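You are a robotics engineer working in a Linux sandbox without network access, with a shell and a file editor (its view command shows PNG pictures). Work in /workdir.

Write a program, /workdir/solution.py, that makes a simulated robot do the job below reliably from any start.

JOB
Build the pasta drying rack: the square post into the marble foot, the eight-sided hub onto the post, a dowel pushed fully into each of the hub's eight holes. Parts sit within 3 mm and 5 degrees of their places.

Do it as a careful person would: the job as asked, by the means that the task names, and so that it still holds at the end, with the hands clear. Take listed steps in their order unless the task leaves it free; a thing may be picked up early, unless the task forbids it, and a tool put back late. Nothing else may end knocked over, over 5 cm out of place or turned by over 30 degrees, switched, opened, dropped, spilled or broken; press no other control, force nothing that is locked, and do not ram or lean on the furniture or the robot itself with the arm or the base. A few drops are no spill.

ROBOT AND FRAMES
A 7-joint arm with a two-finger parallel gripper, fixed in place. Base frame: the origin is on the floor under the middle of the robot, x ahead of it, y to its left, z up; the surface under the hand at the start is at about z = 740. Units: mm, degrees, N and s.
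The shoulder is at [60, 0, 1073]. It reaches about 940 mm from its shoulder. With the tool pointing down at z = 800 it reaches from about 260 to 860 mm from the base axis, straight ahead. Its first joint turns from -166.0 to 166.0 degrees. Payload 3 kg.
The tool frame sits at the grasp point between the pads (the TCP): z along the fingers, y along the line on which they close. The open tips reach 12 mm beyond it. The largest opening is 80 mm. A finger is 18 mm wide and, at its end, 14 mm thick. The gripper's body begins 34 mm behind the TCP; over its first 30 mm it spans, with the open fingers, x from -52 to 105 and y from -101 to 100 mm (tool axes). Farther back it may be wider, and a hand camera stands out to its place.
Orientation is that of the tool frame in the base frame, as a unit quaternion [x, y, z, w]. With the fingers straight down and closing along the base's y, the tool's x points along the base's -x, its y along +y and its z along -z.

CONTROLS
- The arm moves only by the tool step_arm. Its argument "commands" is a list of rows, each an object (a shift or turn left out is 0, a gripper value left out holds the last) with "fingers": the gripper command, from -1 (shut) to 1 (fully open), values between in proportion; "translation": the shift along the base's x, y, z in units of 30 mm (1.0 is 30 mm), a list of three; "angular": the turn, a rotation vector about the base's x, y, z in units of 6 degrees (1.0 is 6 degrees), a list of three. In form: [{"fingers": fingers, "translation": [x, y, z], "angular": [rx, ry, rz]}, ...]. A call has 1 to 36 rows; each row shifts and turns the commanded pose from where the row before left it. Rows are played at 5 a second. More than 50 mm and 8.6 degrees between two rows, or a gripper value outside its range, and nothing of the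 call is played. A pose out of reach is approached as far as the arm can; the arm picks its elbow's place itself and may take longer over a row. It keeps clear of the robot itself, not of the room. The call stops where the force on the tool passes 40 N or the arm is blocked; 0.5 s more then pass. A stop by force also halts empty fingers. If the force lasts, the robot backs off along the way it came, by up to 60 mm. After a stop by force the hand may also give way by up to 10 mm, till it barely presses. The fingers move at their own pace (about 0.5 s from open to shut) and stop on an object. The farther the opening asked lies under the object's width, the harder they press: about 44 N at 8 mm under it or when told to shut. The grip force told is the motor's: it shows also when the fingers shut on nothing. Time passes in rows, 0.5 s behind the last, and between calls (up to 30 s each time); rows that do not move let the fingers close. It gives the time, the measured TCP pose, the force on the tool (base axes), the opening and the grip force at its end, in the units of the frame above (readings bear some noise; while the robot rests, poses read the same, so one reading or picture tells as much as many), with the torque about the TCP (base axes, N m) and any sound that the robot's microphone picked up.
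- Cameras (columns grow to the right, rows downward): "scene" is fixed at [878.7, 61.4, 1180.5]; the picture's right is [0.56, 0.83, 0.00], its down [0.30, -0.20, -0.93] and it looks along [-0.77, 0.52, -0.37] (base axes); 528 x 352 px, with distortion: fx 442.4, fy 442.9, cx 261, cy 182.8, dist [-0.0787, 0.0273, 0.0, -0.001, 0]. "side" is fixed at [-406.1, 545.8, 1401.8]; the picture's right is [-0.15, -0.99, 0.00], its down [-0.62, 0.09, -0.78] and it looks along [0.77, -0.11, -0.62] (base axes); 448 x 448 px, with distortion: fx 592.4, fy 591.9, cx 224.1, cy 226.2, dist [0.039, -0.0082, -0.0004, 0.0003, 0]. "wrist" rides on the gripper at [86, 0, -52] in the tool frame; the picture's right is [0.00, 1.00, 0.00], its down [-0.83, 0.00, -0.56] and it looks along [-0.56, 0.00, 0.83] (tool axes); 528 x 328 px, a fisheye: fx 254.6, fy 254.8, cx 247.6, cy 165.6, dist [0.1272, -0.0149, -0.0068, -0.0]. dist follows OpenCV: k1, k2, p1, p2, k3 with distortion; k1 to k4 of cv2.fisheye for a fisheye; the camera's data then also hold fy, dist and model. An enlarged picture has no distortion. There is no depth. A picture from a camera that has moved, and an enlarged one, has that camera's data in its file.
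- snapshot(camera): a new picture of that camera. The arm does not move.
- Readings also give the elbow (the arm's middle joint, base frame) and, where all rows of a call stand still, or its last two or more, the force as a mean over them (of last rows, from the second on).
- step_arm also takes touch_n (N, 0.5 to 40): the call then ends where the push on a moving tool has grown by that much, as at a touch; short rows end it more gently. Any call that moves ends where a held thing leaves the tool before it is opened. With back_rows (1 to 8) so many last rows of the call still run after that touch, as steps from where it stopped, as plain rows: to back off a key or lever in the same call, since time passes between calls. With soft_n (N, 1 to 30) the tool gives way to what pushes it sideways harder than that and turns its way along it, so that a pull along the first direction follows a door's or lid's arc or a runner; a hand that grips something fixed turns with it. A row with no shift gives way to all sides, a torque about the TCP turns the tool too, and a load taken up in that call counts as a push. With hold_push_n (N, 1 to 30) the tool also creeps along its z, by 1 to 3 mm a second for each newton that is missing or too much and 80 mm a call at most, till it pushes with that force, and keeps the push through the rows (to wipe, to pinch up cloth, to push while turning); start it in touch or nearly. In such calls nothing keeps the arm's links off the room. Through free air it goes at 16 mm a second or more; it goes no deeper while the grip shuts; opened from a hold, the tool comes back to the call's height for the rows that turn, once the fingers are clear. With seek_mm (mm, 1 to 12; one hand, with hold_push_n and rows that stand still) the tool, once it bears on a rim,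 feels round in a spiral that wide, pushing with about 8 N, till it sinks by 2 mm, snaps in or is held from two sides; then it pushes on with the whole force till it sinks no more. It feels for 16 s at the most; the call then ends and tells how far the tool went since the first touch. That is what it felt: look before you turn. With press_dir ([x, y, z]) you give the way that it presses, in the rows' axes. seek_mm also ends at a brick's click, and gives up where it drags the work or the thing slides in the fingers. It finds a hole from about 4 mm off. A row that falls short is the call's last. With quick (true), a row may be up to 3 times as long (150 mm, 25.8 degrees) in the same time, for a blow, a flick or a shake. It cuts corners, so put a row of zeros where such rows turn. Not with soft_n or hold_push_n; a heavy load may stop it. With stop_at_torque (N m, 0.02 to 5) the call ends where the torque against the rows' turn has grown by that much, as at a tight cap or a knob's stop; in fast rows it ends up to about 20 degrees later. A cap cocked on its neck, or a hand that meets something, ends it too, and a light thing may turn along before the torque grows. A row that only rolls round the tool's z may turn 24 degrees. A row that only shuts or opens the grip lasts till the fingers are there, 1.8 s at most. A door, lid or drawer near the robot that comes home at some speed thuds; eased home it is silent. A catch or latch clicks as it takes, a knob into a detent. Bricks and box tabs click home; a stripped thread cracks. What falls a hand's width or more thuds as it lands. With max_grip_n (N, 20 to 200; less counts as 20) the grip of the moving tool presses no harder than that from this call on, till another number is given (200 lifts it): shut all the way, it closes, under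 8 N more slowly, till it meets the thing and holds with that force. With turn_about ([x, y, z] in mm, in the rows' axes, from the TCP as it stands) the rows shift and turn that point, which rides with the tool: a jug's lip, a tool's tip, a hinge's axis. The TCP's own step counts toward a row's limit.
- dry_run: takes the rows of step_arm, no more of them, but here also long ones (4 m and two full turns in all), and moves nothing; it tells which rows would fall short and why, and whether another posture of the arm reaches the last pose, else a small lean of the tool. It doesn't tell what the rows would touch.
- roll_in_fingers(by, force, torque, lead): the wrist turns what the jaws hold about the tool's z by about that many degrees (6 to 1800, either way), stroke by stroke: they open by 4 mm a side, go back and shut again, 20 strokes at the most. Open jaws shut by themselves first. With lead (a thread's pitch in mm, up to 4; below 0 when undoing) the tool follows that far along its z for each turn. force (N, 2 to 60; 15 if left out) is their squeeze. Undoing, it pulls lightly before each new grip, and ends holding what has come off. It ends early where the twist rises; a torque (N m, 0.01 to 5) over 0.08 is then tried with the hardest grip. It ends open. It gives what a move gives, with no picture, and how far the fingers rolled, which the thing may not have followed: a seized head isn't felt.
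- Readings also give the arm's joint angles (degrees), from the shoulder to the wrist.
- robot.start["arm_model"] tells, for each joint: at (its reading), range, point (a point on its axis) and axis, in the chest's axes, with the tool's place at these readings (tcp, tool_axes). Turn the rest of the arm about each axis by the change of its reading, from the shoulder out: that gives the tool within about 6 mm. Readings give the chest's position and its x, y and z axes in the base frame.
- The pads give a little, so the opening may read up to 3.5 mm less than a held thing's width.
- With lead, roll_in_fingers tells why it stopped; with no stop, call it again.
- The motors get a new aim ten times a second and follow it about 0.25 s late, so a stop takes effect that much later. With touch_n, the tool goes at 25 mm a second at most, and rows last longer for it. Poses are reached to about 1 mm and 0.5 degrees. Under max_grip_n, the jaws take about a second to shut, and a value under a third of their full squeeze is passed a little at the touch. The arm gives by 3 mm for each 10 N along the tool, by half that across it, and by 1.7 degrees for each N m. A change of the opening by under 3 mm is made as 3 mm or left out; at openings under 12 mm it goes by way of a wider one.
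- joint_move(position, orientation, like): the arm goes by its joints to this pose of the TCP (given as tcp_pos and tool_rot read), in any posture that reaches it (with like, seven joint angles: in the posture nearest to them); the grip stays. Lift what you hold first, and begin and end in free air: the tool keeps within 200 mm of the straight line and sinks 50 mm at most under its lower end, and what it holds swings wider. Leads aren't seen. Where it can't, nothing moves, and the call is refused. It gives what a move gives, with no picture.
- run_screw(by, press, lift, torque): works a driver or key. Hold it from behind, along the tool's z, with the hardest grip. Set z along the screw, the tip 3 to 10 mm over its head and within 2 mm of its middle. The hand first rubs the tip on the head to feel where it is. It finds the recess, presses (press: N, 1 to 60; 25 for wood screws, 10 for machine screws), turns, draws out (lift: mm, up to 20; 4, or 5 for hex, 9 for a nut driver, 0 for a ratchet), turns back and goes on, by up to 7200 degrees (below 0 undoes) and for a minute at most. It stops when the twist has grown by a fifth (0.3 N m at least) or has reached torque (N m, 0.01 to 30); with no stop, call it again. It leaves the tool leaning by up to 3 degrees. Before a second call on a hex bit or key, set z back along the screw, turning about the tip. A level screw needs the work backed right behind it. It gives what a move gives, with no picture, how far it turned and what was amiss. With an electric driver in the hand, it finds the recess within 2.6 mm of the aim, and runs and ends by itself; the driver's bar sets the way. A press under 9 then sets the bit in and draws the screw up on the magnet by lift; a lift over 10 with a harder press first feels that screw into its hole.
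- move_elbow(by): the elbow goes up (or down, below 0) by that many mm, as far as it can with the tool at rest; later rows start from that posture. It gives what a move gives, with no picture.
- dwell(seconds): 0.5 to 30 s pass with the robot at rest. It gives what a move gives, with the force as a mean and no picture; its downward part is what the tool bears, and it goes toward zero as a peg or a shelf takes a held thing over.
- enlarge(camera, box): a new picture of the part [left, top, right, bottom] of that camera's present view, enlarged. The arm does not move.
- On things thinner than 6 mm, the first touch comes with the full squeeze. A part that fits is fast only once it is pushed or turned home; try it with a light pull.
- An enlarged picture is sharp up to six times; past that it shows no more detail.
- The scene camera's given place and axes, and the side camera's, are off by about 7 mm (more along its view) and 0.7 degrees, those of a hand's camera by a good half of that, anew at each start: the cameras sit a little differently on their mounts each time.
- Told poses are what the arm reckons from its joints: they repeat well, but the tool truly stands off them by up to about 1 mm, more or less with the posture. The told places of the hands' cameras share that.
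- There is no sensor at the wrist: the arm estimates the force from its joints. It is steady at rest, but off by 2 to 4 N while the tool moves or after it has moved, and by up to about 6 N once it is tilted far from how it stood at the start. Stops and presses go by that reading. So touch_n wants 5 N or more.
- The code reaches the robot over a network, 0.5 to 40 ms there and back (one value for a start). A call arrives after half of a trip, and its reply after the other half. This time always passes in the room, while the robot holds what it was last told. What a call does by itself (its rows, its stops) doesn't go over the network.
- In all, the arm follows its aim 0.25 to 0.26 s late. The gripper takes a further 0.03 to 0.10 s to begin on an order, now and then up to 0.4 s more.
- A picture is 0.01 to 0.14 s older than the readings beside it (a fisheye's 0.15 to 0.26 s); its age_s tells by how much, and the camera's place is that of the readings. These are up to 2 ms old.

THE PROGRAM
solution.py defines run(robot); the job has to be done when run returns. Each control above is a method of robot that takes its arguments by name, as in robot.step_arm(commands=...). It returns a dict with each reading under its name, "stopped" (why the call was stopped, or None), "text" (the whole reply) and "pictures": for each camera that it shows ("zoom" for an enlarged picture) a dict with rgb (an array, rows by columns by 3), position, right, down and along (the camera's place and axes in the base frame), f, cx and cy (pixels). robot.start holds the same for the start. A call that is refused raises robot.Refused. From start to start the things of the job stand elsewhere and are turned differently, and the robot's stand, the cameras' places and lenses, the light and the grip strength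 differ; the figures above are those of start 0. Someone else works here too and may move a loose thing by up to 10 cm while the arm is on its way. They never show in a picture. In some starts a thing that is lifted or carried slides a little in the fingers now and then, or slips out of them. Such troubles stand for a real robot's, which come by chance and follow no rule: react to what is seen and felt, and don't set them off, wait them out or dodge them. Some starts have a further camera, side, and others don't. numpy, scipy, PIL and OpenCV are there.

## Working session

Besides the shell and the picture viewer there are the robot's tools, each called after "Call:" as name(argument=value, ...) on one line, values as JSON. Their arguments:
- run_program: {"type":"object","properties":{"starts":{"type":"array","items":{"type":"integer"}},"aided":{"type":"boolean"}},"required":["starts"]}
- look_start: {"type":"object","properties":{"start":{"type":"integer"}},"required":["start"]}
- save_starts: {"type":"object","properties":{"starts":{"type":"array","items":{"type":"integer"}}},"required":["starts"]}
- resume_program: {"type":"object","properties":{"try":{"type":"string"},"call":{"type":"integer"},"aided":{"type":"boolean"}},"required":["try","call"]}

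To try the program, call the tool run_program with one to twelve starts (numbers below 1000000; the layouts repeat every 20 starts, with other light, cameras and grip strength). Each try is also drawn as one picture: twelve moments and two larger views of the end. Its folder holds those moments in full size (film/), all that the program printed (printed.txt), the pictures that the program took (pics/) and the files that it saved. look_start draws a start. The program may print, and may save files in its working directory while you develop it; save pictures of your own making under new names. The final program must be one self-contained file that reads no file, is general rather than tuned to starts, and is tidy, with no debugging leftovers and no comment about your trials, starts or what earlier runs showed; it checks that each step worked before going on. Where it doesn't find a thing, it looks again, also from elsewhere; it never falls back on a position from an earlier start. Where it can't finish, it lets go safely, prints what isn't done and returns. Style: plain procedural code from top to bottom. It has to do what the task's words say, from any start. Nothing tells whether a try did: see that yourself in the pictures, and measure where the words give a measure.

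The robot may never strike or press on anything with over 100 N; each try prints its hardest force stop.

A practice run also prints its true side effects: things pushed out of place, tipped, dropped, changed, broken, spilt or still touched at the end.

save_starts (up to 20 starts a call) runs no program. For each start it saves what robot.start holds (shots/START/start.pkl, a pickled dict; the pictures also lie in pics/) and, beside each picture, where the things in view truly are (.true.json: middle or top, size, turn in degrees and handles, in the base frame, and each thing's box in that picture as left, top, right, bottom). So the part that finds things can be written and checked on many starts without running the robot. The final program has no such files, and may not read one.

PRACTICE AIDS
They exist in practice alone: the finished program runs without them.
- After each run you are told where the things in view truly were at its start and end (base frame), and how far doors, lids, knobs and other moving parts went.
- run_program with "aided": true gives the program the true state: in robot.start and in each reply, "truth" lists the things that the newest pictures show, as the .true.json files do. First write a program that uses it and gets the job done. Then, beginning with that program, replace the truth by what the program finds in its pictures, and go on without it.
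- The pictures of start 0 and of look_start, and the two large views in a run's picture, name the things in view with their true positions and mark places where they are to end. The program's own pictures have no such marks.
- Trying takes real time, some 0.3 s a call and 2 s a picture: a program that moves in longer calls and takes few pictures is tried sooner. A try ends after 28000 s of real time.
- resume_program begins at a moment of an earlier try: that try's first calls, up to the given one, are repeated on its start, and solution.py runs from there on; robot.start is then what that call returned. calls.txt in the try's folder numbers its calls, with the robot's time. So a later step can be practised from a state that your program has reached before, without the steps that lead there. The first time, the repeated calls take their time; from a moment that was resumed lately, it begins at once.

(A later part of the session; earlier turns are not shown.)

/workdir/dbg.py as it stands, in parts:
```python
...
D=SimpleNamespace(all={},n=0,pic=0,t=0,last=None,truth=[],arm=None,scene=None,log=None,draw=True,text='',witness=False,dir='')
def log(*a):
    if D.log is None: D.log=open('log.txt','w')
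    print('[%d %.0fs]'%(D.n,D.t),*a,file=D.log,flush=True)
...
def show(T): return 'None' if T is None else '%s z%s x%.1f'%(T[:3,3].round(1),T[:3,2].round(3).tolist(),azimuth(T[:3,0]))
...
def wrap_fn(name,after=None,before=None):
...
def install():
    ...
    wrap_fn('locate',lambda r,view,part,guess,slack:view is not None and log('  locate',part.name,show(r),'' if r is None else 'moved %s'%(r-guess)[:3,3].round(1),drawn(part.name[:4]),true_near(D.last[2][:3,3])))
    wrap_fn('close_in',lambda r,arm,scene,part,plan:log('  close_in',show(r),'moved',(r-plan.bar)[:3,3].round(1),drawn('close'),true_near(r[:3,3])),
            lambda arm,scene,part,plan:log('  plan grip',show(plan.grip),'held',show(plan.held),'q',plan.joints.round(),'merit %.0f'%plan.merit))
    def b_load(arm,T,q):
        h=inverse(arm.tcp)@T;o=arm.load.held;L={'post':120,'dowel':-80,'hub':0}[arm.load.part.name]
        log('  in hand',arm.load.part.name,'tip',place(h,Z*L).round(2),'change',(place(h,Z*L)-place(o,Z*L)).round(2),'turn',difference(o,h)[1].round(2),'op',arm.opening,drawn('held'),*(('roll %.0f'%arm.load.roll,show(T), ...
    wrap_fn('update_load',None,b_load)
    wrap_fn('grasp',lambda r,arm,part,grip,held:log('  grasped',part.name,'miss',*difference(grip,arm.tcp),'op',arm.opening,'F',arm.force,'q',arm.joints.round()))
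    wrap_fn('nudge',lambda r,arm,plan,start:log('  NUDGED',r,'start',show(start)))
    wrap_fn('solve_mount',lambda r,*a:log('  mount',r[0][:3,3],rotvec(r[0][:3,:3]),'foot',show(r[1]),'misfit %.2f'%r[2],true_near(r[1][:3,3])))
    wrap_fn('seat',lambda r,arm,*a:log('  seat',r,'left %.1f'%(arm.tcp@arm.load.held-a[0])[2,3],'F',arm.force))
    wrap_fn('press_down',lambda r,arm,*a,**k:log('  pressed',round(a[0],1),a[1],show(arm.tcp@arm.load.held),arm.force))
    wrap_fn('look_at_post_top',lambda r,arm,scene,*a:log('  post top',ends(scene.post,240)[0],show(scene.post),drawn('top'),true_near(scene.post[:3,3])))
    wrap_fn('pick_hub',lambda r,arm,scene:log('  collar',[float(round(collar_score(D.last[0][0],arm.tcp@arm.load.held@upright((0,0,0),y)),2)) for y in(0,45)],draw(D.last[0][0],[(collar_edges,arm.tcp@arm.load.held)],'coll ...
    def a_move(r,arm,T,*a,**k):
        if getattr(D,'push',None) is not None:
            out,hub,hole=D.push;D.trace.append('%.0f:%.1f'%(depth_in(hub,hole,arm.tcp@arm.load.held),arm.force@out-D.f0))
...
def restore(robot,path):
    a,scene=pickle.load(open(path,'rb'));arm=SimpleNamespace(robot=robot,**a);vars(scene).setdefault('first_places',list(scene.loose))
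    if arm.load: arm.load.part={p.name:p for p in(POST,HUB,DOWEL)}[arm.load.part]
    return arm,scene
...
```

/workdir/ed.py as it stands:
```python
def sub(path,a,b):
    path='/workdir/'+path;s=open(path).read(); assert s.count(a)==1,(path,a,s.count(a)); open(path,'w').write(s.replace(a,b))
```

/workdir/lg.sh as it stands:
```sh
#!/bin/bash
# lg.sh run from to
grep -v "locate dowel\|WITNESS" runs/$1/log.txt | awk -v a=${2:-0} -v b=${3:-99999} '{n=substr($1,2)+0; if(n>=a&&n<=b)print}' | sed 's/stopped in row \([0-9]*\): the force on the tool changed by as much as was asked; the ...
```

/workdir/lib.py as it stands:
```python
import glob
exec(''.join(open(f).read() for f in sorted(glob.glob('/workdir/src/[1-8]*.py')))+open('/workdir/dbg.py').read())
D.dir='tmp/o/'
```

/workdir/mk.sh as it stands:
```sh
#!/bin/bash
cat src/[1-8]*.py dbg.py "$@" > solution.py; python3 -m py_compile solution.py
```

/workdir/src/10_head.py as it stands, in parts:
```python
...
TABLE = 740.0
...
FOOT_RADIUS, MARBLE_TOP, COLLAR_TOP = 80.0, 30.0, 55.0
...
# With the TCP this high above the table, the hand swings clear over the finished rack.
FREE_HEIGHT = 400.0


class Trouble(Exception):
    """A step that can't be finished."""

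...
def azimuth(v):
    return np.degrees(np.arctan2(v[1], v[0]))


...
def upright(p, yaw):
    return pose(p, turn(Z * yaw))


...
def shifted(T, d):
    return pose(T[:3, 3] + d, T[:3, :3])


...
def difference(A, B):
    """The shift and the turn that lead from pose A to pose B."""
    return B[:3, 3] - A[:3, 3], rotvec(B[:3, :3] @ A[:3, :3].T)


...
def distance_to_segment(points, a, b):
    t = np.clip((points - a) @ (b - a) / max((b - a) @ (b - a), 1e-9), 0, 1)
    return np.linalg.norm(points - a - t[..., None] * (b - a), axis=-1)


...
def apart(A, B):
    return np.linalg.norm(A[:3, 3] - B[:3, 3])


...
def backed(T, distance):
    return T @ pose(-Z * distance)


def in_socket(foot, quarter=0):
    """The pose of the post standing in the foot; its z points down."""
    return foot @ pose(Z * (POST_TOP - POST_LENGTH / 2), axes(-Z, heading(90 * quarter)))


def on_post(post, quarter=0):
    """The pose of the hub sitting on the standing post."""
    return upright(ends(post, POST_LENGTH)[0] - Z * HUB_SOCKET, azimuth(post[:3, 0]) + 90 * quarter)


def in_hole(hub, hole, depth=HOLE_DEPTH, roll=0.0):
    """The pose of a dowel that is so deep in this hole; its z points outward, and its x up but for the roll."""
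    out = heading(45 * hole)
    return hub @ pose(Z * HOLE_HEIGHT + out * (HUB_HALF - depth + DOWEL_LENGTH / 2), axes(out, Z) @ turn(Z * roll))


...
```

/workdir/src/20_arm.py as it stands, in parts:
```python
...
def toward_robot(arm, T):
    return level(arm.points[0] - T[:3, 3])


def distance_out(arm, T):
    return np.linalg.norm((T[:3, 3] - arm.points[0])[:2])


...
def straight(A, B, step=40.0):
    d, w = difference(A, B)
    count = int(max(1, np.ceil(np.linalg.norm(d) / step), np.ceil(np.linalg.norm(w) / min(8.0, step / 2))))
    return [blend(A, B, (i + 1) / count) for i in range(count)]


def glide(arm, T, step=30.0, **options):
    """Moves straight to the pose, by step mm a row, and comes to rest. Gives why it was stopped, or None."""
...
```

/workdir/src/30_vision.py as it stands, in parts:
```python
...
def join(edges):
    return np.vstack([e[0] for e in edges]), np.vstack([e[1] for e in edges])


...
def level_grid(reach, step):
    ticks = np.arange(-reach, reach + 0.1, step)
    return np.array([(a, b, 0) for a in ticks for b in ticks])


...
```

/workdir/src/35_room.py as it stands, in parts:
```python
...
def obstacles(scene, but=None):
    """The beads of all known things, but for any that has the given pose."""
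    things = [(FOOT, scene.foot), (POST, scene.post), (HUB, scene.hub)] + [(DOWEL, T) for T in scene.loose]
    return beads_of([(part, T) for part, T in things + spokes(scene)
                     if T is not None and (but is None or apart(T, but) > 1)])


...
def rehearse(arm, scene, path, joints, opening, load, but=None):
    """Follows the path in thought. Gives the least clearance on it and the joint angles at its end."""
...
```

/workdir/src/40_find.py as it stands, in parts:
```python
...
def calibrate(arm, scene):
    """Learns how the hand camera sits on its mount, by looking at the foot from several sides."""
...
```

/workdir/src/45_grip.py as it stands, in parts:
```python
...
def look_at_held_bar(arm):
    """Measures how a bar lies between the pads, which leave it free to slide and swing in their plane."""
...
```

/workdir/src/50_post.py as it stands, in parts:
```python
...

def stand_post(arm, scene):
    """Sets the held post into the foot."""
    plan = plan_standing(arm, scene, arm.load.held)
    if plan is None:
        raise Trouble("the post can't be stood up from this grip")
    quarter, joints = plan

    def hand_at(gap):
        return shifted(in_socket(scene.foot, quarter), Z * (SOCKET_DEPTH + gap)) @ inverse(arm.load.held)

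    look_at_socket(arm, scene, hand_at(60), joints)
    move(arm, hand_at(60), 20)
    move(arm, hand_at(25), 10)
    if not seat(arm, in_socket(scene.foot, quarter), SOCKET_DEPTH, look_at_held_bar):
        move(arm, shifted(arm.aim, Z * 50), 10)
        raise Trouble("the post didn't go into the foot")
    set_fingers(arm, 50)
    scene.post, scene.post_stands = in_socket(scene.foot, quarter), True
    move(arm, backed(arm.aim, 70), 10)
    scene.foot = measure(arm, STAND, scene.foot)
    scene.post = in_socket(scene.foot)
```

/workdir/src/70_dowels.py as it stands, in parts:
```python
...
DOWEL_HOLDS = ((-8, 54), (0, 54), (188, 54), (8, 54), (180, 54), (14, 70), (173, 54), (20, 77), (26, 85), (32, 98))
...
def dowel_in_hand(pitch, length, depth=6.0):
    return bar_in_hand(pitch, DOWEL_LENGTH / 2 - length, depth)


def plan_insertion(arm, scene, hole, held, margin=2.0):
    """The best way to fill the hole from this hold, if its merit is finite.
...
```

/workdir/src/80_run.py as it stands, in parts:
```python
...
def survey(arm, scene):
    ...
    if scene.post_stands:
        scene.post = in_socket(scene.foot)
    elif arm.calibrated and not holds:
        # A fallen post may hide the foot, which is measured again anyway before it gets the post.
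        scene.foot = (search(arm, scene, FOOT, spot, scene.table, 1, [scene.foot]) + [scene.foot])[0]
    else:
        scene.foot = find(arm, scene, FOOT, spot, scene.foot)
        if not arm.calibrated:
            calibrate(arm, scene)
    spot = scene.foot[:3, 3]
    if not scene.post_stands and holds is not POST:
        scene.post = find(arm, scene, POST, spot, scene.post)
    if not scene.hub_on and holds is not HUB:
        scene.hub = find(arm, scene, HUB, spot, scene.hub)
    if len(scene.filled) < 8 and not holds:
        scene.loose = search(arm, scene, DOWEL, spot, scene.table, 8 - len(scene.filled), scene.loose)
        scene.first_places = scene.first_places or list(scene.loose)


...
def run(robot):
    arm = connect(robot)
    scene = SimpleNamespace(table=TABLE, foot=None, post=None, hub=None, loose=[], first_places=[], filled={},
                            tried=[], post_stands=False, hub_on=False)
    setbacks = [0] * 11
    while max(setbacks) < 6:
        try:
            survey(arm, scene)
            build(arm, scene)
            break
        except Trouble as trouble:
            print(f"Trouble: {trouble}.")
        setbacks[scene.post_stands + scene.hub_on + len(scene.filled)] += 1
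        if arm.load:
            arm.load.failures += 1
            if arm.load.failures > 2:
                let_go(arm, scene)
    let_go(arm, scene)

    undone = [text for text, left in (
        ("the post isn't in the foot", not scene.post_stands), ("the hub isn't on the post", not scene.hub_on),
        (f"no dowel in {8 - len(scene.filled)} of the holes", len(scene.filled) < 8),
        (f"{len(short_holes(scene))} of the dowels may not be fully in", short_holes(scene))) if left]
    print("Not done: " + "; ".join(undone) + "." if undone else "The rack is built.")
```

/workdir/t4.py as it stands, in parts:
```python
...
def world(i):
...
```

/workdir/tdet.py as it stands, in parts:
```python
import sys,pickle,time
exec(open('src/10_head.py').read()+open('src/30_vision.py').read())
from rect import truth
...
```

```bash
cd /workdir && W=240 ./lg.sh 030_start49 40 145; cat src/30_vision.py | sed -n 1,60p
```

```text
[45 52s] == pick_post cpu 4
[45 52s]   plan grip [548.6 681.3 763.4] z[0.186, 0.181, -0.966] x-44.6 held [-30.   0.  12.] z[-1.0, 0.0, 0.0] x180.0 q [ 57.  47.  -2.  89.  -4.  29. -76.] merit 7
[48 62s]    jump [ 345.  475. 1140.] like [ 60.  -9.   0. 123.  -5.  52. -73.] got [ 56.  -9.   4. 122.  -4.  52. -74.]
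[53 72s]   close_in [530.5 705.7 752.5] z[-0.713, 0.701, 0.004] x-112.4 moved [1.  1.1 0.9] q 0.95 d020 d021 
[58 79s]   grasped post miss [0.42 0.25 3.61] [ 0.19  0.09 -0.02] op 23.9 F [ 1.47 -0.34  2.51] q [ 53.  78.   4.  42.  -8.  46. -77.]
[61 82s]   in hand post tip [-148.28    0.06   16.31] change [1.79 0.06 0.46] turn [-0.01  0.44 -0.  ] op 23.8 q 0.97 d022 d023 roll 15 [531.7 704.9 789.9] z[-0.711, 0.704, -0.005] x-135.8 
[63 86s] == stand_post cpu 5
[66 93s]    jump [ 166.  509. 1140.] like [  90.  -18.    0.  149. -123.   57.  -40.] got [  86.  -18.    4.  149. -122.   56.  -39.]
[69 97s]   locate foot None  q 0.25 d024 
[69 97s] !! TROUBLE the foot isn't where it was ['build', 'stand_post', 'look_at_socket', 'measure'] q 0.25 d025
[69 97s] == survey cpu 5
[72 104s]    jump [ 292.  465. 1156.] like [  64.  -20.   -0.  135.   -0.   39. -180.] got [  64.  -20.   -0.  135.   -0.   39. -180.]
[76 107s]   locate foot None  q 0.21 d026 
[77 107s]   locate foot None  q 0.31 d027 
[80 110s]   locate foot [402.5 687.5 738.9] z[-0.003, -0.001, 1.0] x45.5 moved [ 0.8 -1.9  1.4] q 0.94 d028 
[83 113s]   locate hub [213.7 575.6 739.6] z[-0.002, 0.0, 1.0] x31.6 moved [ 0.3 -1.1  0.2] q 0.97 d029 
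[83 113s] == stand_post cpu 7
[86 120s]    jump [ 283.  426. 1140.] like [ 50.  -9.  -0. 132.  41.  68. -65.] got [ 52. -12.  -3. 126.  38.  76. -59.]
[87 124s]    jump [ 318.  452. 1140.] like [ 36.   2.  -1. 128.  83.  97.  49.] got [ 39.   3.  -3. 128.  83.  97.  49.]
[90 127s]   locate foot [404.1 688.2 739. ] z[-0.004, 0.001, 1.0] x45.6 moved [1.6 0.7 0.1] q 0.90 d030 
[94 132s]   in hand post tip [-149.33    0.27   16.61] change [-1.05  0.21  0.3 ] turn [ 0.01  0.07 -0.07] op 23.6 q 0.86 d031 d032 roll 15 [403.2 688.9 938.2] z[-0.001, -0.003, -1.0] x-44.7 
[99 139s]    STOPPED step_arm {'touch_n': 12} row 6 touch F [1.0, 0.4, -1.5] tcp [414.0, 678.5, 942.6]
[100 140s]   pressed 7.4 3 [403.7 687.9 908.7] z[0.003, 0.002, -1.0] x-45.8 [1.6 0.9 2.7]
[101 145s]   pressed 14.4 20 [403.9 688.7 866.1] z[0.002, 0.004, -1.0] x-45.9 [2.64 0.46 4.71]
[104 148s]   seat True left 1.1 F [3.24 2.09 1.91]
[107 152s]   locate foot with the post [404.  687.5 740.5] z[-0.004, 0.003, 1.0] x45.8 moved [-0.1 -0.7  1.5] q 0.85 d033 
[107 152s] == pick_hub cpu 8
[111 161s]    jump [ 194.  502. 1140.] like [ 75. -16.  -0. 132.   0.  47.   0.] got [ 73. -16.   2. 132.   1.  46.  -1.]
[114 165s]   locate hub [214.3 576.8 739.8] z[0.0, 0.003, 1.0] x31.6 moved [0.6 1.1 0.3] q 0.87 d034 
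[119 173s]   grasped hub miss [-0.08  0.04 -0.11] [-0.21 -0.16  0.01] op 26.0 F [0.91 0.58 0.54] q [ 73.  30.   1. 128.  -6.   4.   5.]
[121 175s]   in hand hub tip [21.93  0.54 65.44] change [ 0.62  0.55 -0.07] turn [-0.48 -0.31  0.05] op 26.0 q 0.71 d035
[121 175s]   collar [0.72, 0.04] d036
[121 175s] == mount_hub cpu 8
[124 181s]    jump [ 284.  578. 1140.] like [ 67.   1.   0. 111.   8.  51. -26.] got [ 65.   2.   2. 112.   8.  50. -26.]
[129 186s]   post top [403.48 687.69 986.93] [403.6 688.1 866.9] z[0.001, 0.004, -1.0] x46.1 q 0.84 d037 d038 
[131 188s]   in hand hub tip [22.12  0.37 65.39] change [ 0.19 -0.17 -0.06] turn [ 0.14  0.33 -0.09] op 26.0 q 0.74 d039
[137 202s]   pressed 13.6 20 [404.  688.3 957.4] z[-0.001, -0.005, 1.0] x46.2 [ 0.06 -1.33 12.06]
[141 206s]   seat True left -1.0 F [ 0.69  1.11 -0.51]
[144 210s]   locate hub [403.6 688.1 957.7] z[-0.001, 0.003, 1.0] x45.9 moved [-0.3  0.9 -0.2] q 0.87 d040 
[144 210s] == pick_dowel cpu 8
[144 210s]   plan grip [524.8 571.  764.2] z[-0.058, 0.143, -0.988] x139.2 held [-25.7   0.    2.4] z[-0.99, 0.0, -0.139] x-0.0 q [ 46.  35.   4. 107.  10.  35.  82.] merit 20

# ---------------------------------------------------------------- pictures

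def make_view(picture):
    """A picture with its camera's data."""
    told = pose(picture["position"], np.column_stack([picture["right"], picture["down"], picture["along"]]))
    rgb = picture["rgb"].astype(np.float32)
    return SimpleNamespace(
        told=told, camera=told, rgb=rgb, smooth=cv2.GaussianBlur(rgb, (0, 0), 0.9),
        focal=np.array([picture["f"], picture.get("fy", picture["f"])]),
        centre=np.array([picture["cx"], picture["cy"]]), size=np.array(rgb.shape[1::-1]),
        model=picture.get("model"), dist=picture.get("dist"), tcp=told, boxes=[], beads=np.zeros((0, 4)))


def screened(view, beads):
    """The view, with these beads known to stand in the way."""
    if view is not None:
        view.beads = np.vstack([view.beads, beads])
    return view


def project(view, points):
    c = (np.asarray(points, float) - view.camera[:3, 3]) @ view.camera[:3, :3]
    if view.model == "fisheye":
        k = view.dist
        r = np.maximum(np.linalg.norm(c[..., :2], axis=-1, keepdims=True), 1e-9)
        t = np.minimum(np.arctan2(r, c[..., 2:]), 1.45)
        flat = c[..., :2] / r * t * (1 + t ** 2 * (k[0] + t ** 2 * (k[1] + t ** 2 * (k[2] + t ** 2 * k[3]))))
    else:
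        flat = c[..., :2] / np.maximum(c[..., 2:], 1e-3)
    return flat * view.focal + view.centre


def in_picture(view, pixels, margin=3):
    return ((pixels > margin) & (pixels < view.size - 1 - margin)).all(-1)


def sample(image, pixels):
    pixels = np.clip(pixels, -1e4, 1e4).astype(np.float32)
    return cv2.remap(image, pixels[..., 0], pixels[..., 1], cv2.INTER_LINEAR, borderMode=cv2.BORDER_REPLICATE)


def past_beads(eye, points, beads):
    """Which points the eye sees past the beads."""
    length = np.linalg.norm(points - eye, axis=1, keepdims=True)
    middles = beads[:, :3] - eye
    along = (points - eye) / length @ middles.T
    return ~(((middles ** 2).sum(1) - along ** 2 < beads[:, 3] ** 2) & (along > 0) & (along < length)).any(1)


def unblocked(view, points):
    """Which points the camera sees past the fingers and what they hold."""
    free = past_beads(view.camera[:3, 3], points, view.beads)
    eye = place(inverse(view.tcp), view.camera[:3, 3])
    rays = place(inverse(view.tcp), points) - eye
    for box in view.boxes:
        shares = (box - eye)[:, None] / np.where(abs(rays) < 1e-9, 1e-9, rays)
        free &= shares.min(0).max(1) > np.minimum(shares.max(0).min(1), 1)
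    return free
```

```bash
cd /workdir && W=200 ./lg.sh 023_start17 60 400 | grep -v "pressed\|STOPPED\|jump" | head -90; cat t4.py | head -40
```

```text
[63 70s]   grasped post miss [-0.35 -0.11  0.24] [0.14 0.02 0.31] op 23.6 F [ 0.01 -0.34 -0.44] q [ 56.  65.   1.  63.  -4.  46. -67.]
[66 72s]   in hand post tip [-119.85   -0.      7.35] change [-0.01 -0.   -2.27] turn [-0.   -0.18 -0.01] op 23.6 q -1.00 d030 d031 roll 6 [489.  656.3 794.2] z[-0.6, 0.8, 0.003] x-141.6 TRUE  post [4
[68 78s] == stand_post cpu 7
[73 88s]   locate foot None  q 0.19 d032 TRUE  foot [367.0, 592.0, 767.0] yaw -51.0 tilt 0
[73 88s] !! TROUBLE the foot isn't where it was ['build', 'stand_post', 'look_at_socket', 'measure'] q 0.19 d033
[73 88s] == survey cpu 7
[80 99s]   locate foot None  q 0.26 d034 TRUE dowel [464.0, 397.0, 758.0] yaw 42.0 tilt 90
[81 99s]   locate foot None  q 0.27 d035 TRUE dowel [489.0, 420.0, 758.0] yaw 42.0 tilt 90
[82 99s]   locate foot None  q 0.30 d036 TRUE dowel [540.0, 465.0, 758.0] yaw 42.0 tilt 90
[83 99s]   locate foot None  q 0.00 d037 TRUE  foot [367.0, 592.0, 767.0] yaw -51.0 tilt 0
[86 102s]   locate foot [367.6 593.6 738.8] z[-0.005, -0.004, 1.0] x38.8 moved [ 1.  -1.8  2. ] q 0.84 d038 TRUE  foot [367.0, 592.0, 767.0] yaw -51.0 tilt 0
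[89 105s]   locate hub [163.4 501.6 739.8] z[-0.004, -0.001, 1.0] x0.4 moved [ 0.6 -0.9  2.2] q 0.96 d039 TRUE d hub [163.0, 501.0, 779.0] yaw 135.0 tilt 0
[89 105s] == stand_post cpu 9
[95 117s]   locate foot [369.3 594.6 738.6] z[-0.005, -0.004, 1.0] x38.7 moved [ 1.6  1.  -0.2] q 0.90 d040 TRUE  foot [367.0, 592.0, 767.0] yaw -51.0 tilt 0
[99 122s]   in hand post tip [-119.85    0.06    7.32] change [ 0.    0.06 -0.03] turn [ 0.   -0.05 -0.03] op 23.6 q -0.98 d041 d042 roll 6 [368.9 593.4 938.1] z[0.004, -0.002, -1.0] x-51.1 TRUE  post
[116 141s]   in hand post tip [-119.85    0.24    6.18] change [ 0.01  0.18 -1.14] turn [-0.   -0.55 -0.1 ] op 23.6 q -1.00 d043 d044 roll 6 [366.2 594.7 926.4] z[0.006, -0.003, -1.0] x-43.6 TRUE  pos
[133 160s]   in hand post tip [-119.85    0.27    6.13] change [ 0.    0.03 -0.04] turn [-0.   -0.01 -0.02] op 23.6 q -0.99 d045 d046 roll 6 [366.3 594.6 926.1] z[0.007, -0.005, -1.0] x-43.9 TRUE  pos
[150 178s]   in hand post tip [-119.83    0.41    5.06] change [ 0.02  0.14 -1.08] turn [-0.   -0.51 -0.07] op 23.6 q -0.99 d047 d048 roll 6 [368.4 597.2 927.2] z[0.006, -0.005, -1.0] x-43.6 TRUE  pos
[158 196s]   seat True left -1.0 F [ 1.74 -0.95  1.17]
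[161 200s]   locate foot with the post [368.7 592.9 740.7] z[-0.003, -0.001, 1.0] x38.6 moved [-0.6 -1.8  2.1] q 0.85 d049 TRUE  foot [367.0, 592.0, 767.0] yaw -51.0 tilt 0
[161 200s] == pick_hub cpu 10
[168 211s]   locate hub [163.8 502.1 740.5] z[0.001, 0.005, 1.0] x0.4 moved [0.5 0.5 0.7] q 0.92 d050 TRUE d hub [163.0, 501.0, 779.0] yaw 135.0 tilt 0
[173 219s]   grasped hub miss [-0.08 -0.03 -0.56] [ 0.01  0.05 -0.09] op 25.4 F [ 1.09 -0.51  0.55] q [ 78.  22.  -0. 144.  -6.  -5.   5.]
[175 222s]   in hand hub tip [21.02  0.3  64.21] change [-0.38  0.32 -0.79] turn [-0.35 -0.17  0.45] op 25.4 q 0.80 d051
[175 222s]   collar [(0.0), (0.0)] d052
[175 222s] == mount_hub cpu 10
[182 232s]   post top [367.16 592.6  987.93] [367.  592.3 867.9] z[-0.002, -0.003, -1.0] x38.9 q 0.72 d053 d054 TRUE  post [367.0, 592.0, 866.0] yaw 129.0 tilt 0
[184 235s]   in hand hub tip [20.72  0.08 64.13] change [-0.3  -0.22 -0.08] turn [ 0.32 -0.28  0.28] op 25.4 q 0.75 d055
[197 251s]   in hand hub tip [20.87  0.26 64.33] change [0.15 0.18 0.2 ] turn [-0.14  0.31  0.27] op 25.4 q 0.74 d056
[210 266s]   in hand hub tip [21.09  0.04 64.13] change [ 0.22 -0.22 -0.2 ] turn [ 0.29  0.39 -0.11] op 25.4 q 0.80 d057
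[223 281s]   in hand hub tip [21.28  0.06 64.08] change [ 0.18  0.03 -0.05] turn [-0.04  0.17  0.03] op 25.4 q 0.74 d058
[236 296s]   in hand hub tip [21.68  0.09 63.9 ] change [ 0.4   0.02 -0.18] turn [-0.14  0.05  0.17] op 25.4 q 0.80 d059
[249 311s]   in hand hub tip [21.8   0.02 63.81] change [ 0.12 -0.07 -0.09] turn [ 0.16  0.3  -0.17] op 25.4 q 0.86 d060
[262 326s]   in hand hub tip [21.93 -0.02 63.77] change [ 0.13 -0.03 -0.03] turn [-0.04 -0.08  0.13] op 25.4 q 0.81 d061
[275 342s]   in hand hub tip [21.89 -0.32 63.61] change [-0.04 -0.3  -0.16] turn [ 0.38  0.09 -0.11] op 25.4 q 0.77 d062
[288 357s]   in hand hub tip [22.14  0.06 63.67] change [0.25 0.38 0.06] turn [-0.44  0.17  0.07] op 25.4 q 0.78 d063
[301 372s]   in hand hub tip [21.88 -0.37 63.54] change [-0.26 -0.43 -0.13] turn [ 0.55 -0.27 -0.09] op 25.4 q 0.75 d064
[314 387s]   in hand hub tip [22.18 -0.08 63.6 ] change [0.3  0.29 0.06] turn [-0.44  0.28  0.12] op 25.4 q 0.81 d065
[327 402s]   in hand hub tip [21.57 -0.35 63.61] change [-0.61 -0.27  0.01] turn [ 0.43 -0.43 -0.12] op 25.4 q 0.80 d066
[340 418s]   in hand hub tip [21.79 -0.43 63.52] change [ 0.22 -0.08 -0.09] turn [ 0.06  0.14 -0.05] op 25.4 q 0.80 d067
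[352 433s]   seat False left 39.3 F [ 1.85  0.08 -1.31]
[353 435s] !! TROUBLE the hub didn't go onto the post ['_run_module_as_main', '_run_code', 'build', 'mount_hub'] q 0.80 d068
[353 435s] == survey cpu 12
[358 445s]   locate foot with the post [267.4 606.8 740.3] z[0.001, 0.004, 1.0] x74.6 moved [-2.8 -0.3 -0.1] q 0.67 d069 TRUE  foot [367.0, 592.0, 767.0] yaw -51.0 tilt 0
[358 445s] == mount_hub cpu 13
[364 455s] !! TROUBLE the post isn't where it was ['build', 'mount_hub', 'look_at_post_top'] q 0.10 d070 d071
[364 455s] == survey cpu 13
from lib import *
from rect import truth
import time,sys
U=np.array([1,1,0])/2**.5;V=np.array([-1,1,0])/2**.5
pans={4:(590,-230),8:(490,-285),9:(638,-235),10:(540,-235),14:(590,-185),18:(635,-188),19:(637,-280)}
def world(i):
    st=pickle.load(open(f'shots/{i}/start.pkl','rb'));arm=connect(SimpleNamespace(start=st));t=truth(i)
    if 'whey pan' in t: o=np.array(t['whey pan'][0]['centre']);pu,pv=o@U,o@V
    else: pu,pv=pans[i]
    f,p,h=(t[n][0] for n in('marble foot','square post','eight-sided hub'))
    scene=SimpleNamespace(table=740.,foot=upright(f['centre'][:2]+[740],f['yaw']),hub=upright(h['centre'][:2]+[740],h['yaw']),post=pose(p['centre'],axes(heading(p['yaw']),Z)),loose=[pose(d['centre'],axes(heading(d['yaw']+90),Z)) for d in t['dowel']],filled=[])
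    card=[[u,139+.571*(z-740),z] for u in range(263,480,12) for z in range(740,1002,9)]+[[345,v,z] for z in range(740,940,10) for v in np.arange(139+.571*(z-740),315-.3*(z-740),10)]+[[172,-15,z] for z in range(740,966,8)]
    card=np.array([np.r_[(pu+u)*U+(pv+v)*V+Z*z,1] for u,v,z in card])
    return arm,scene,card,pu,pv
def cardgap(arm,scene,card,path,joints,op,load=None):
    g=1e9
    for T in path:
        joints=solve(arm,T,joints)
        if joints is None: return -999
        g=min(g,hand_clearance(T,op,load,card,0),arm_clearance(arm,joints,card,0))
    return round(g)
if __name__=='__main__':
  for i in range(20):
    arm,scene,card,pu,pv=world(i);t0=time.time()
    try: grip,joints,held,inward=plan_post_grip(arm,scene)
    except Trouble as e: print(i,e);continue
    H=backed(grip,80)
    corners,_,gap=way_up(arm,scene,H,joints,36,None,inward)
    g1=cardgap(arm,scene,card,straight(grip,H,20)+straight(H,corners[0],20)+straight(*corners,20),joints,36)
    post=scene.post;scene.post=None;load=SimpleNamespace(part=POST,held=held)
    L=shifted(grip,Z*70);c2,_,gap2=way_up(arm,scene,L,joints,24,load,inward)
    g2=cardgap(arm,scene,card,straight(grip,L,20)+straight(L,c2[0],20)+straight(*c2,20),joints,24,load)
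    k,q=plan_standing(arm,scene,held);low=in_socket(scene.foot,k,49)@inverse(held)
    print(i,'lean %.0f tilt %.0f len %.0f depth %.1f'%(np.degrees(np.arcsin(abs(grip[2,1])))/1,np.degrees(np.arcsin(held[2,2])),120-inverse(held)[2,3],place(held,Z*inverse(held)[2,3])[2]),'tail v%+d'%np.sign(grip[:3,0]@V),'v %.0f'%(grip[:3,3]@V-pv),'stretch %.0f'%stretch_left(arm,grip),'gaps %.0f %.0f card'%(gap,gap2),g1,g2,'stand',q.round(),'dir %.0f'%wrap(azimuth(low[:3,2])-azimuth(-toward_robot(arm,low))),cardgap(arm,scene,card,[shifted(low,Z*z) for z in range(0,300,30)],q,24),'%.1fs'%(time.time()-t0))
```

```bash
cd /workdir && cat > exp9.py <<'E'

def EXPERIMENT(arm,scene):
    real=globals()['set_fingers']
    def sf(arm,opening):
        d=toward_robot(arm,scene.foot);log('grip h',arm.tcp[2,3]-740,'tool z',arm.tcp[:3,2],'x',arm.tcp[:3,0])
        f0=arm.force.copy();p0=arm.tcp[:3,3].copy()
        for i in range(18):
            st=glide(arm,shifted(arm.aim,d*3),3,touch_n=25)
            log('pull',(arm.tcp[:3,3]-p0)@d,'dz',(arm.tcp[2,3]-p0[2]).round(1),'F',((arm.force-f0)@d).round(1),(arm.force-f0).round(1),st)
            if st: break
        arm.robot.snapshot(camera='scene')
        look_at_held_bar(arm)
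        scene.foot=shifted(scene.foot,d*((arm.tcp[:3,3]-p0)@d))
        real(arm,opening)
    globals()['set_fingers']=sf
    D.arm,D.scene=arm,scene
    stand_post(arm,scene)
E
./mk.sh exp9.py; echo 030_start49/state_0083_stand_post.pkl > resume.txt
```

```text
(no output)
```

Call:
resume_program(try="030_start49", call=83, aided=true)

```text
start 49: the program ran to its end; ended at 178 s after 45 calls; force stops 0; side effects: none; picture: runs/031_start49/film.png
truly, at the start (base frame, mm): marble foot middle [380.0, 639.0, 767.0], turned -45.0 degrees; square post middle [531.0, 705.0, 752.0], turned -42.0 degrees; eight-sided hub middle [215.0, 576.0, 779.0], turned -58.0 degrees; dowel middle [389.0, 377.0, 758.0], turned 49.0 degrees; dowel middle [411.0, 402.0, 758.0], turned 49.0 degrees; dowel middle [434.0, 428.0, 758.0], turned 49.0 degrees; dowel middle [456.0, 453.0, 758.0], turned 49.0 degrees; dowel middle [478.0, 479.0, 758.0], turned 49.0 degrees; dowel middle [501.0, 504.0, 758.0], turned 49.0 degrees; dowel middle [523.0, 530.0, 758.0], turned 49.0 degrees; dowel middle [546.0, 555.0, 758.0], turned 49.0 degrees; dowel rest middle [468.0, 467.0, 749.0], turned -41.0 degrees; whey pan middle [615.0, 290.0, 751.0], turned 45.0 degrees; curd mould middle [686.0, 148.0, 773.0], turned 45.0 degrees; brown mailer right inner wall middle [202.0, 695.0, 741.0], turned to 0.0 degrees (shut 90.0, open 0.0)
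truly, at the end (base frame, mm): marble foot middle [380.0, 643.0, 767.0], turned -45.0 degrees; square post middle [380.0, 643.0, 866.0], turned 135.0 degrees; eight-sided hub middle [215.0, 576.0, 779.0], turned -58.0 degrees; dowel middle [389.0, 377.0, 758.0], turned 49.0 degrees; dowel middle [411.0, 402.0, 758.0], turned 49.0 degrees; dowel middle [434.0, 428.0, 758.0], turned 49.0 degrees; dowel middle [456.0, 453.0, 758.0], turned 49.0 degrees; dowel middle [478.0, 479.0, 758.0], turned 49.0 degrees; dowel middle [501.0, 504.0, 758.0], turned 49.0 degrees; dowel middle [523.0, 530.0, 758.0], turned 49.0 degrees; dowel middle [546.0, 555.0, 758.0], turned 49.0 degrees; dowel rest middle [468.0, 467.0, 749.0], turned -41.0 degrees; spice box middle [350.0, 824.0, 749.0], turned -45.0 degrees; brown mailer right inner wall middle [202.0, 695.0, 741.0], turned to 0.0 degrees (shut 90.0, open 0.0); brown mailer right wall top middle [180.0, 717.0, 741.0], turned to 0.0 degrees (shut 90.0, open 0.0); brown mailer right back ear middle [214.0, 806.0, 741.0], turned to 0.0 degrees (shut 90.0, open 0.0)
truly, parts that move: brown mailer right inner wall turns from 90 (shut) to 0 (open) degrees: 0 at the start, 0 to 0 on the way, 0 at the end; brown mailer right wall top turns from 90 (shut) to 0 (open) degrees: 0 at the start, 0 to 0 on the way, 0 at the end; brown mailer right outer wall turns from 90 (shut) to 0 (open) degrees: -0 at the start, -0 to -0 on the way, -0 at the end; brown mailer right back ear turns from 90 (shut) to 0 (open) degrees: 0 at the start, 0 to 0 on the way, 0 at the end; brown mailer right front ear turns from 90 (shut) to 0 (open) degrees: -0 at the start, -0 to -0 on the way, -0 at the end; brown mailer right lid wing turns from 90 (shut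) to 0 (open) degrees: 0 at the start, 0 to 0 on the way, 0 at the end
```

```bash
cd /workdir && W=220 ./lg.sh 031_start49 | tail -32
```

```text
[83 0s] == stand_post cpu 1
[86 120s]    jump [ 283.  426. 1140.] like [ 50.  -9.  -0. 132.  41.  68. -65.] got [ 54. -12.  -5. 126.  38.  76. -59.]
[87 124s]    jump [ 318.  452. 1140.] like [ 36.   2.  -1. 128.  83.  97.  49.] got [ 40.   3.  -5. 127.  83.  98.  49.]
[90 127s]   locate foot [404.3 688.4 738.8] z[-0.003, 0.001, 1.0] x45.6 moved [ 1.8  0.9 -0.1] q 0.89 d001 TRUE  foot [405.0, 687.0, 767.0] yaw -44.0 tilt 0
[94 132s]   in hand post tip [-149.33    0.26   16.57] change [-1.05  0.2   0.26] turn [ 0.04  0.06 -0.07] op 23.6 q 0.85 d002 d003 roll 15 [403.1 688.7 937.4] z[0.001, -0.0, -1.0] x-44.7 TRUE  post [404.0, 688.0, 937.0]
[100 147s]   pressed 14.3 20 [404.  689.  866.3] z[-0.0, 0.005, -1.0] x-44.1 [ 1.63 -3.38 13.07]
[103 151s]   seat True left 1.5 F [2.77 0.1  0.53]
[103 151s] grip h 155.89999999999998 tool z [-0.71  0.7  -0.02] x [-0.01  0.01  1.  ]
[104 152s] pull 2.1466482850750093 dz 0.0 F -4.6 [ 2.7  3.8 -1.2] None
[105 153s] pull 4.740497370368416 dz 0.3 F -4.6 [ 3.1  3.6 -2. ] None
[106 155s] pull 7.64737294180993 dz 0.4 F -4.2 [ 2.8  3.3 -1.6] None
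[107 156s] pull 10.464816029937548 dz 0.7 F -3.5 [ 3.3  2.3 -0.4] None
[108 157s] pull 13.550582157105996 dz 0.6 F -5.2 [3.4 4.2 0.1] None
[109 159s] pull 16.636335489724924 dz 0.7 F -5.0 [3.8 3.7 1.2] None
[110 160s] pull 19.54322385571606 dz 0.9 F -5.1 [4.  3.8 1.4] None
[111 161s] pull 22.226492629773617 dz 0.8 F -5.0 [4.2 3.5 0.2] None
[112 162s] pull 24.999232270793957 dz 1.0 F -5.2 [4.  3.8 0.5] None
[113 164s] pull 28.17445647037557 dz 1.1 F -4.1 [3.7 2.7 1.1] None
[114 165s] pull 31.260209802994474 dz 1.1 F -4.3 [3.5 3.  0.6] None
[115 166s] pull 33.854046093738134 dz 1.2 F -4.4 [3.8 3.  1. ] None
[116 168s] pull 37.16341901829067 dz 1.3 F -4.9 [3.7 3.7 1.8] None
[117 169s] pull 40.07029458973218 dz 1.2 F -5.7 [3.7 4.5 1.9] None
[118 170s] pull 43.066628233586734 dz 1.3 F -5.0 [3.6 3.8 1.2] None
[119 172s] pull 45.884058527164726 dz 1.4 F -6.1 [4.  4.9 1. ] None
[120 173s] pull 48.88037937646976 dz 1.4 F -6.1 [3.7 5.  1.5] None
[121 174s] pull 52.05559078150183 dz 1.5 F -5.7 [3.8 4.4 1.2] None
[124 174s]   in hand post tip [-148.95    1.2    17.82] change [0.38 0.94 1.25] turn [ 0.06  0.53 -0.34] op 23.6 q 0.92 d004 d005 roll 15 [379.5 643.  868.1] z[0.005, 0.009, -1.0] x-44.7 TRUE  post [380.0, 642.0, 868.0] 
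[127 178s]   locate foot with the post [379.6 643.1 740.6] z[-0.003, 0.004, 1.0] x44.6 moved [-1.5  1.2  1.9] q 0.85 d006 TRUE  foot [380.0, 643.0, 767.0] yaw -45.0 tilt 0
```

```bash
cd /workdir && cat > t28.py <<'E'
from t4 import *
import multiprocessing as mp
def one(a):
    i,r=a
    arm,scene,card,pu,pv=world(i);scene.filled={};scene.tried=[];scene.first_places=list(scene.loose)
    out=-toward_robot(arm,scene.foot);p=np.r_[arm.points[0,:2],740]+out*r;res=[]
    for yaw in (0,8,15,22):
        scene.foot=upright(p,azimuth(out)+yaw);scene.post=in_socket(scene.foot);scene.hub=on_post(scene.post)
        hs=sorted(range(8),key=lambda h:-distance_out(arm,in_hole(scene.hub,h)))
        m=[plan_insertion(arm,scene,hs[0],dowel_in_hand(*hold)).merit for hold in DOWEL_HOLDS[3:]]
        res.append(' '.join('%3.0f'%x if x>-99 else '  -' for x in m))
    return '%d %d | '%(i,r)+' | '.join(res)
if __name__=='__main__':
    print(DOWEL_HOLDS[3:])
    with mp.Pool(2) as p:
        for s in p.map(one,[(9,r) for r in (690,700,710,720,730,735,740,745,750,760)]): print(s)
E
python3 t28.py; grep -h "PUSH" runs/028_start38/log.txt runs/028_start35/log.txt | cut -c1-150
```

```text
((8, 54), (180, 54), (14, 70), (173, 54), (20, 77), (26, 85), (32, 98))
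9 690 |  21   -  21  16  21  22   - |  21   -  21  17  21  19   - |  17   9  17  18  17  17   - |  13  16  13  20  13  12   -
9 700 |  11   -  18   6  21  22   - |  13   -  19   9  21  19   - |  17  -0  17  16  17  17   - |  13  15  13  16  13  12   -
9 710 |   -   -   8   -  21  22   - |   4   -  11  -1  21  20   - |  13   -  17  11  17  17   - |  13   5  13  15  13  12   -
9 720 |   -   -   -   -  13  22   - |  -5   -   1   -  15  20   - |   8   -  13   3  17  16   - |  11   -  13  12  13  12   -
9 730 |   -   -   -   -   4  16   - |   -   -   -   -   6  17   - |  -2   -   4  -7  13  16   - |  11   -  11   7  12  12   -
9 735 |   -   -   -   -   -  11   - |   -   -   -   -   1  12   - |   -   -  -1   -  13  16   - |   7   -  11   2  12  12   -
9 740 |   -   -   -   -   -   6   - |   -   -   -   -  -4   7   - |   -   -  -6   -   8  13   - |   2   -   8  -2  10  11   -
9 745 |   -   -   -   -   -   -   - |   -   -   -   -   -   2   - |   -   -   -   -   3   8   - |  -2   -   3  -7  10  11   -
9 750 |   -   -   -   -   -   -   - |   -   -   -   -   -   -   - |   -   -   -   -  -2   3   - |   -   -  -2   -  10  10   -
9 760 |   -   -   -   -   -   -   - |   -   -   -   -   -   -   - |   -   -   -   -   -   -   - |   -   -   -   -   1   0   -
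[270 375s]   PUSH hole 2 dir 64 len 55 pitch -171 roll -12 from [1.2 0.  1.8] f0 1.9 1:-0.5 4:-0.5 7:-0.6 10:-0.7 13:-0.1 16:-0.5 19:-0.3 22:0.3 25:0.
[311 443s]   PUSH hole 3 dir 109 len 54 pitch -8 roll -1 from [ 1.2 -0.6  2.2] f0 1.5 1:-0.9 4:-0.7 6:0.0 10:0.2 13:0.7 16:0.5 19:0.8 22:1.4 24:2.6 26
[352 514s]   PUSH hole 1 dir 19 len 82 pitch 26 roll 1 from [1.6 0.1 2.1] f0 1.9 1:0.2 4:0.1 7:-1.1 10:-0.8 13:0.1 16:-0.2 19:0.0 22:0.3 25:0.9 27:4.9
[392 579s]   PUSH hole 0 dir -26 len 68 pitch 14 roll -22 from [0.7 0.1 1.6] f0 0.4 1:0.0 4:-0.3 7:-0.7 10:-1.1 14:-1.2 17:-1.8 20:-1.2 23:-1.5 25:3.7
[433 648s]   PUSH hole 4 dir 154 len 54 pitch -8 roll -1 from [ 1.2 -0.2  1.9] f0 0.5 1:0.1 4:-0.4 7:0.1 11:0.2 14:0.9 17:1.3 20:1.0 24:0.1 25:3.7 28:
[472 711s]   PUSH hole 7 dir -71 len 55 pitch -7 roll -11 from [ 0.4 -0.   1.5] f0 0.5 1:-0.4 4:-0.2 7:-0.6 10:0.1 13:0.4 16:-0.5 19:-0.5 22:-0.3 23:2
[513 774s]   PUSH hole 6 dir -116 len 54 pitch -8 roll 0 from [1.  0.2 2.4] f0 -1.1 1:-0.2 3:-0.3 7:0.9 10:0.6 13:0.8 16:0.4 19:1.0 22:1.0 23:2.7 25:5
[554 838s]   PUSH hole 5 dir -161 len 55 pitch -8 roll 0 from [1.  0.  1.7] f0 0.0 1:-0.3 4:-0.8 7:-0.7 10:-0.6 13:-1.0 16:-0.3 19:-0.1 22:0.4 25:0.1 
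[325 462s]   PUSH hole 2 dir 77 len 53 pitch 0 roll -0 from [ 0.8 -0.7  2.2] f0 -0.2 1:0.0 4:0.2 7:-0.0 10:0.7 13:0.5 16:-0.3 19:-0.0 22:-0.3 25:-0.2 
[366 531s]   PUSH hole 1 dir 32 len 54 pitch 8 roll 12 from [ 0.7 -0.1  2.1] f0 0.7 1:0.5 4:-0.3 6:-0.4 9:-0.2 12:-0.5 16:-0.7 19:-0.5 22:-1.2 25:1.3 
[408 602s]   PUSH hole 3 dir 122 len 54 pitch -8 roll -1 from [ 1.5 -0.1  1.9] f0 0.4 2:-0.2 5:-0.0 7:-0.4 10:-0.2 13:-0.2 16:-0.8 20:-0.1 23:-0.3 25:
[449 673s]   PUSH hole 0 dir -13 len 81 pitch 25 roll -10 from [0.4 0.6 2.4] f0 0.9 1:-0.0 4:0.0 7:0.4 10:0.6 13:0.4 16:0.4 19:1.2 22:1.7 24:3.9 27:6.
[492 741s]   PUSH hole 7 dir -58 len 55 pitch -4 roll -11 from [0.9 0.5 2.2] f0 0.9 1:0.2 4:0.7 7:1.0 10:1.2 13:1.0 16:1.9 19:2.6 22:3.0 25:4.2 26:6.2
[533 806s]   PUSH hole 4 dir 167 len 54 pitch -8 roll -1 from [ 1.1 -0.3  1.9] f0 -0.9 1:0.4 4:0.5 7:0.2 10:0.3 13:0.6 16:0.4 19:0.4 22:0.7 24:4.0 27:
[574 873s]   PUSH hole 6 dir -103 len 55 pitch -8 roll 1 from [1.2 0.3 2.2] f0 0.7 1:0.5 4:0.7 8:0.7 10:0.8 12:1.2 16:1.7 19:2.0 22:1.9 25:3.7 26:6.3 
[615 939s]   PUSH hole 5 dir -148 len 55 pitch -8 roll 0 from [ 0.9 -0.2  1.8] f0 -1.0 1:-0.2 5:-0.1 8:0.4 11:1.1 13:0.8 17:1.1 20:1.0 23:0.7 25:2.8 2
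```

```bash
cd /workdir && grep -n "def level_grid" -A6 src/30_vision.py; grep -h "PUSH" runs/02[4-9]*/log.txt runs/030*/log.txt | grep -o "pitch [-0-9]*" | sort | uniq -c | sort -k3 -n | awk '{printf "%s:%s ",$3,$1}'; python3 - <<'E'
from ed import sub
sub('src/10_head.py','''FREE_HEIGHT = 400.0
''','''FREE_HEIGHT = 400.0

# With the foot farther than this from the shoulder, the hub's far holes are out of reach.
FOOT_REACH = 738.0
''')
sub('src/50_post.py','''def stand_post(arm, scene):
''','''def pull_nearer(arm, scene):
    """Drags the foot by the held post to where all holes can be reached, best toward where it first stood."""
    def gap(shift):
        return (distance_to_segment(beads[:, :2], foot[:2, 3], foot[:2, 3] + shift[:2]) - beads[:, 3]).min()

    def cost(shift):
        goal = shifted(foot, shift)
        return np.linalg.norm(shift) + apart(goal, scene.first_foot) + 4 * max(distance_out(arm, goal) - 720, 0)

    foot, start, beads = scene.foot, arm.tcp, obstacles(scene, scene.foot)
    for shift in sorted(level_grid(120, 6), key=cost):
        path = straight(arm.aim, shifted(arm.aim, shift))
        if (distance_out(arm, shifted(foot, shift)) < FOOT_REACH and gap(shift) >= min(gap(0 * X), FOOT_RADIUS + 15)
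                and rehearse(arm, scene, path + [backed(path[-1], 70)], arm.joints, 50, None, foot)[0] > 0):
            glide(arm, path[-1], 4, touch_n=15)
            scene.foot = shifted(foot, difference(start, arm.tcp)[0] * [1, 1, 0])
            return


def stand_post(arm, scene):
''')
sub('src/50_post.py','''        raise Trouble("the post didn't go into the foot")
''','''        raise Trouble("the post didn't go into the foot")
    if distance_out(arm, scene.foot) > FOOT_REACH:
        pull_nearer(arm, scene)
''')
sub('src/80_run.py','''            calibrate(arm, scene)
''','''            calibrate(arm, scene)
            scene.first_foot = scene.foot
''')
sub('src/80_run.py','''    scene = SimpleNamespace(table=TABLE, foot=None, post=None, hub=None, loose=[], first_places=[], filled={},
                            tried=[], post_stands=False, hub_on=False)
''','''    scene = SimpleNamespace(table=TABLE, foot=None, post=None, hub=None, loose=[], first_foot=None, first_places=[],
                            filled={}, tried=[], post_stands=False, hub_on=False)
''')
sub('src/70_dowels.py',''', (26, 85), (32, 98))''',''', (26, 85))''')
sub('dbg.py',"vars(scene).setdefault('first_places',list(scene.loose))","vars(scene).setdefault('first_places',list(scene.loose));vars(scene).setdefault('first_foot',scene.foot)")
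sub('dbg.py',"    wrap_fn('nudge',","    wrap_fn('pull_nearer',lambda r,arm,scene:log('  PULLED to',show(scene.foot),'r %.0f'%distance_out(arm,scene.foot),'F',arm.force),lambda arm,scene:log('  pull from',show(scene.foot),'r %.0f'%distance_out(arm,scene.foot)))\n    wrap_fn('nudge',")
E
```

```text
274:def level_grid(reach, step):
275-    ticks = np.arange(-reach, reach + 0.1, step)
276-    return np.array([(a, b, 0) for a in ticks for b in ticks])
277-
278-
279-def edge_field(view, T, step):
280-    """Which way and how much the picture's colour changes, blurred to suit a search round T by steps (mm)."""
-180:1 -178:1 -175:1 -174:1 -173:1 -172:15 -171:4 -12:2 -11:2 -10:7 -9:5 -8:103 -7:37 -6:6 -5:2 -4:2 -0:5 0:7 1:3 8:2 9:3 11:1 14:1 15:1 19:1 20:1 25:1 26:2 171:1 174:1 
```

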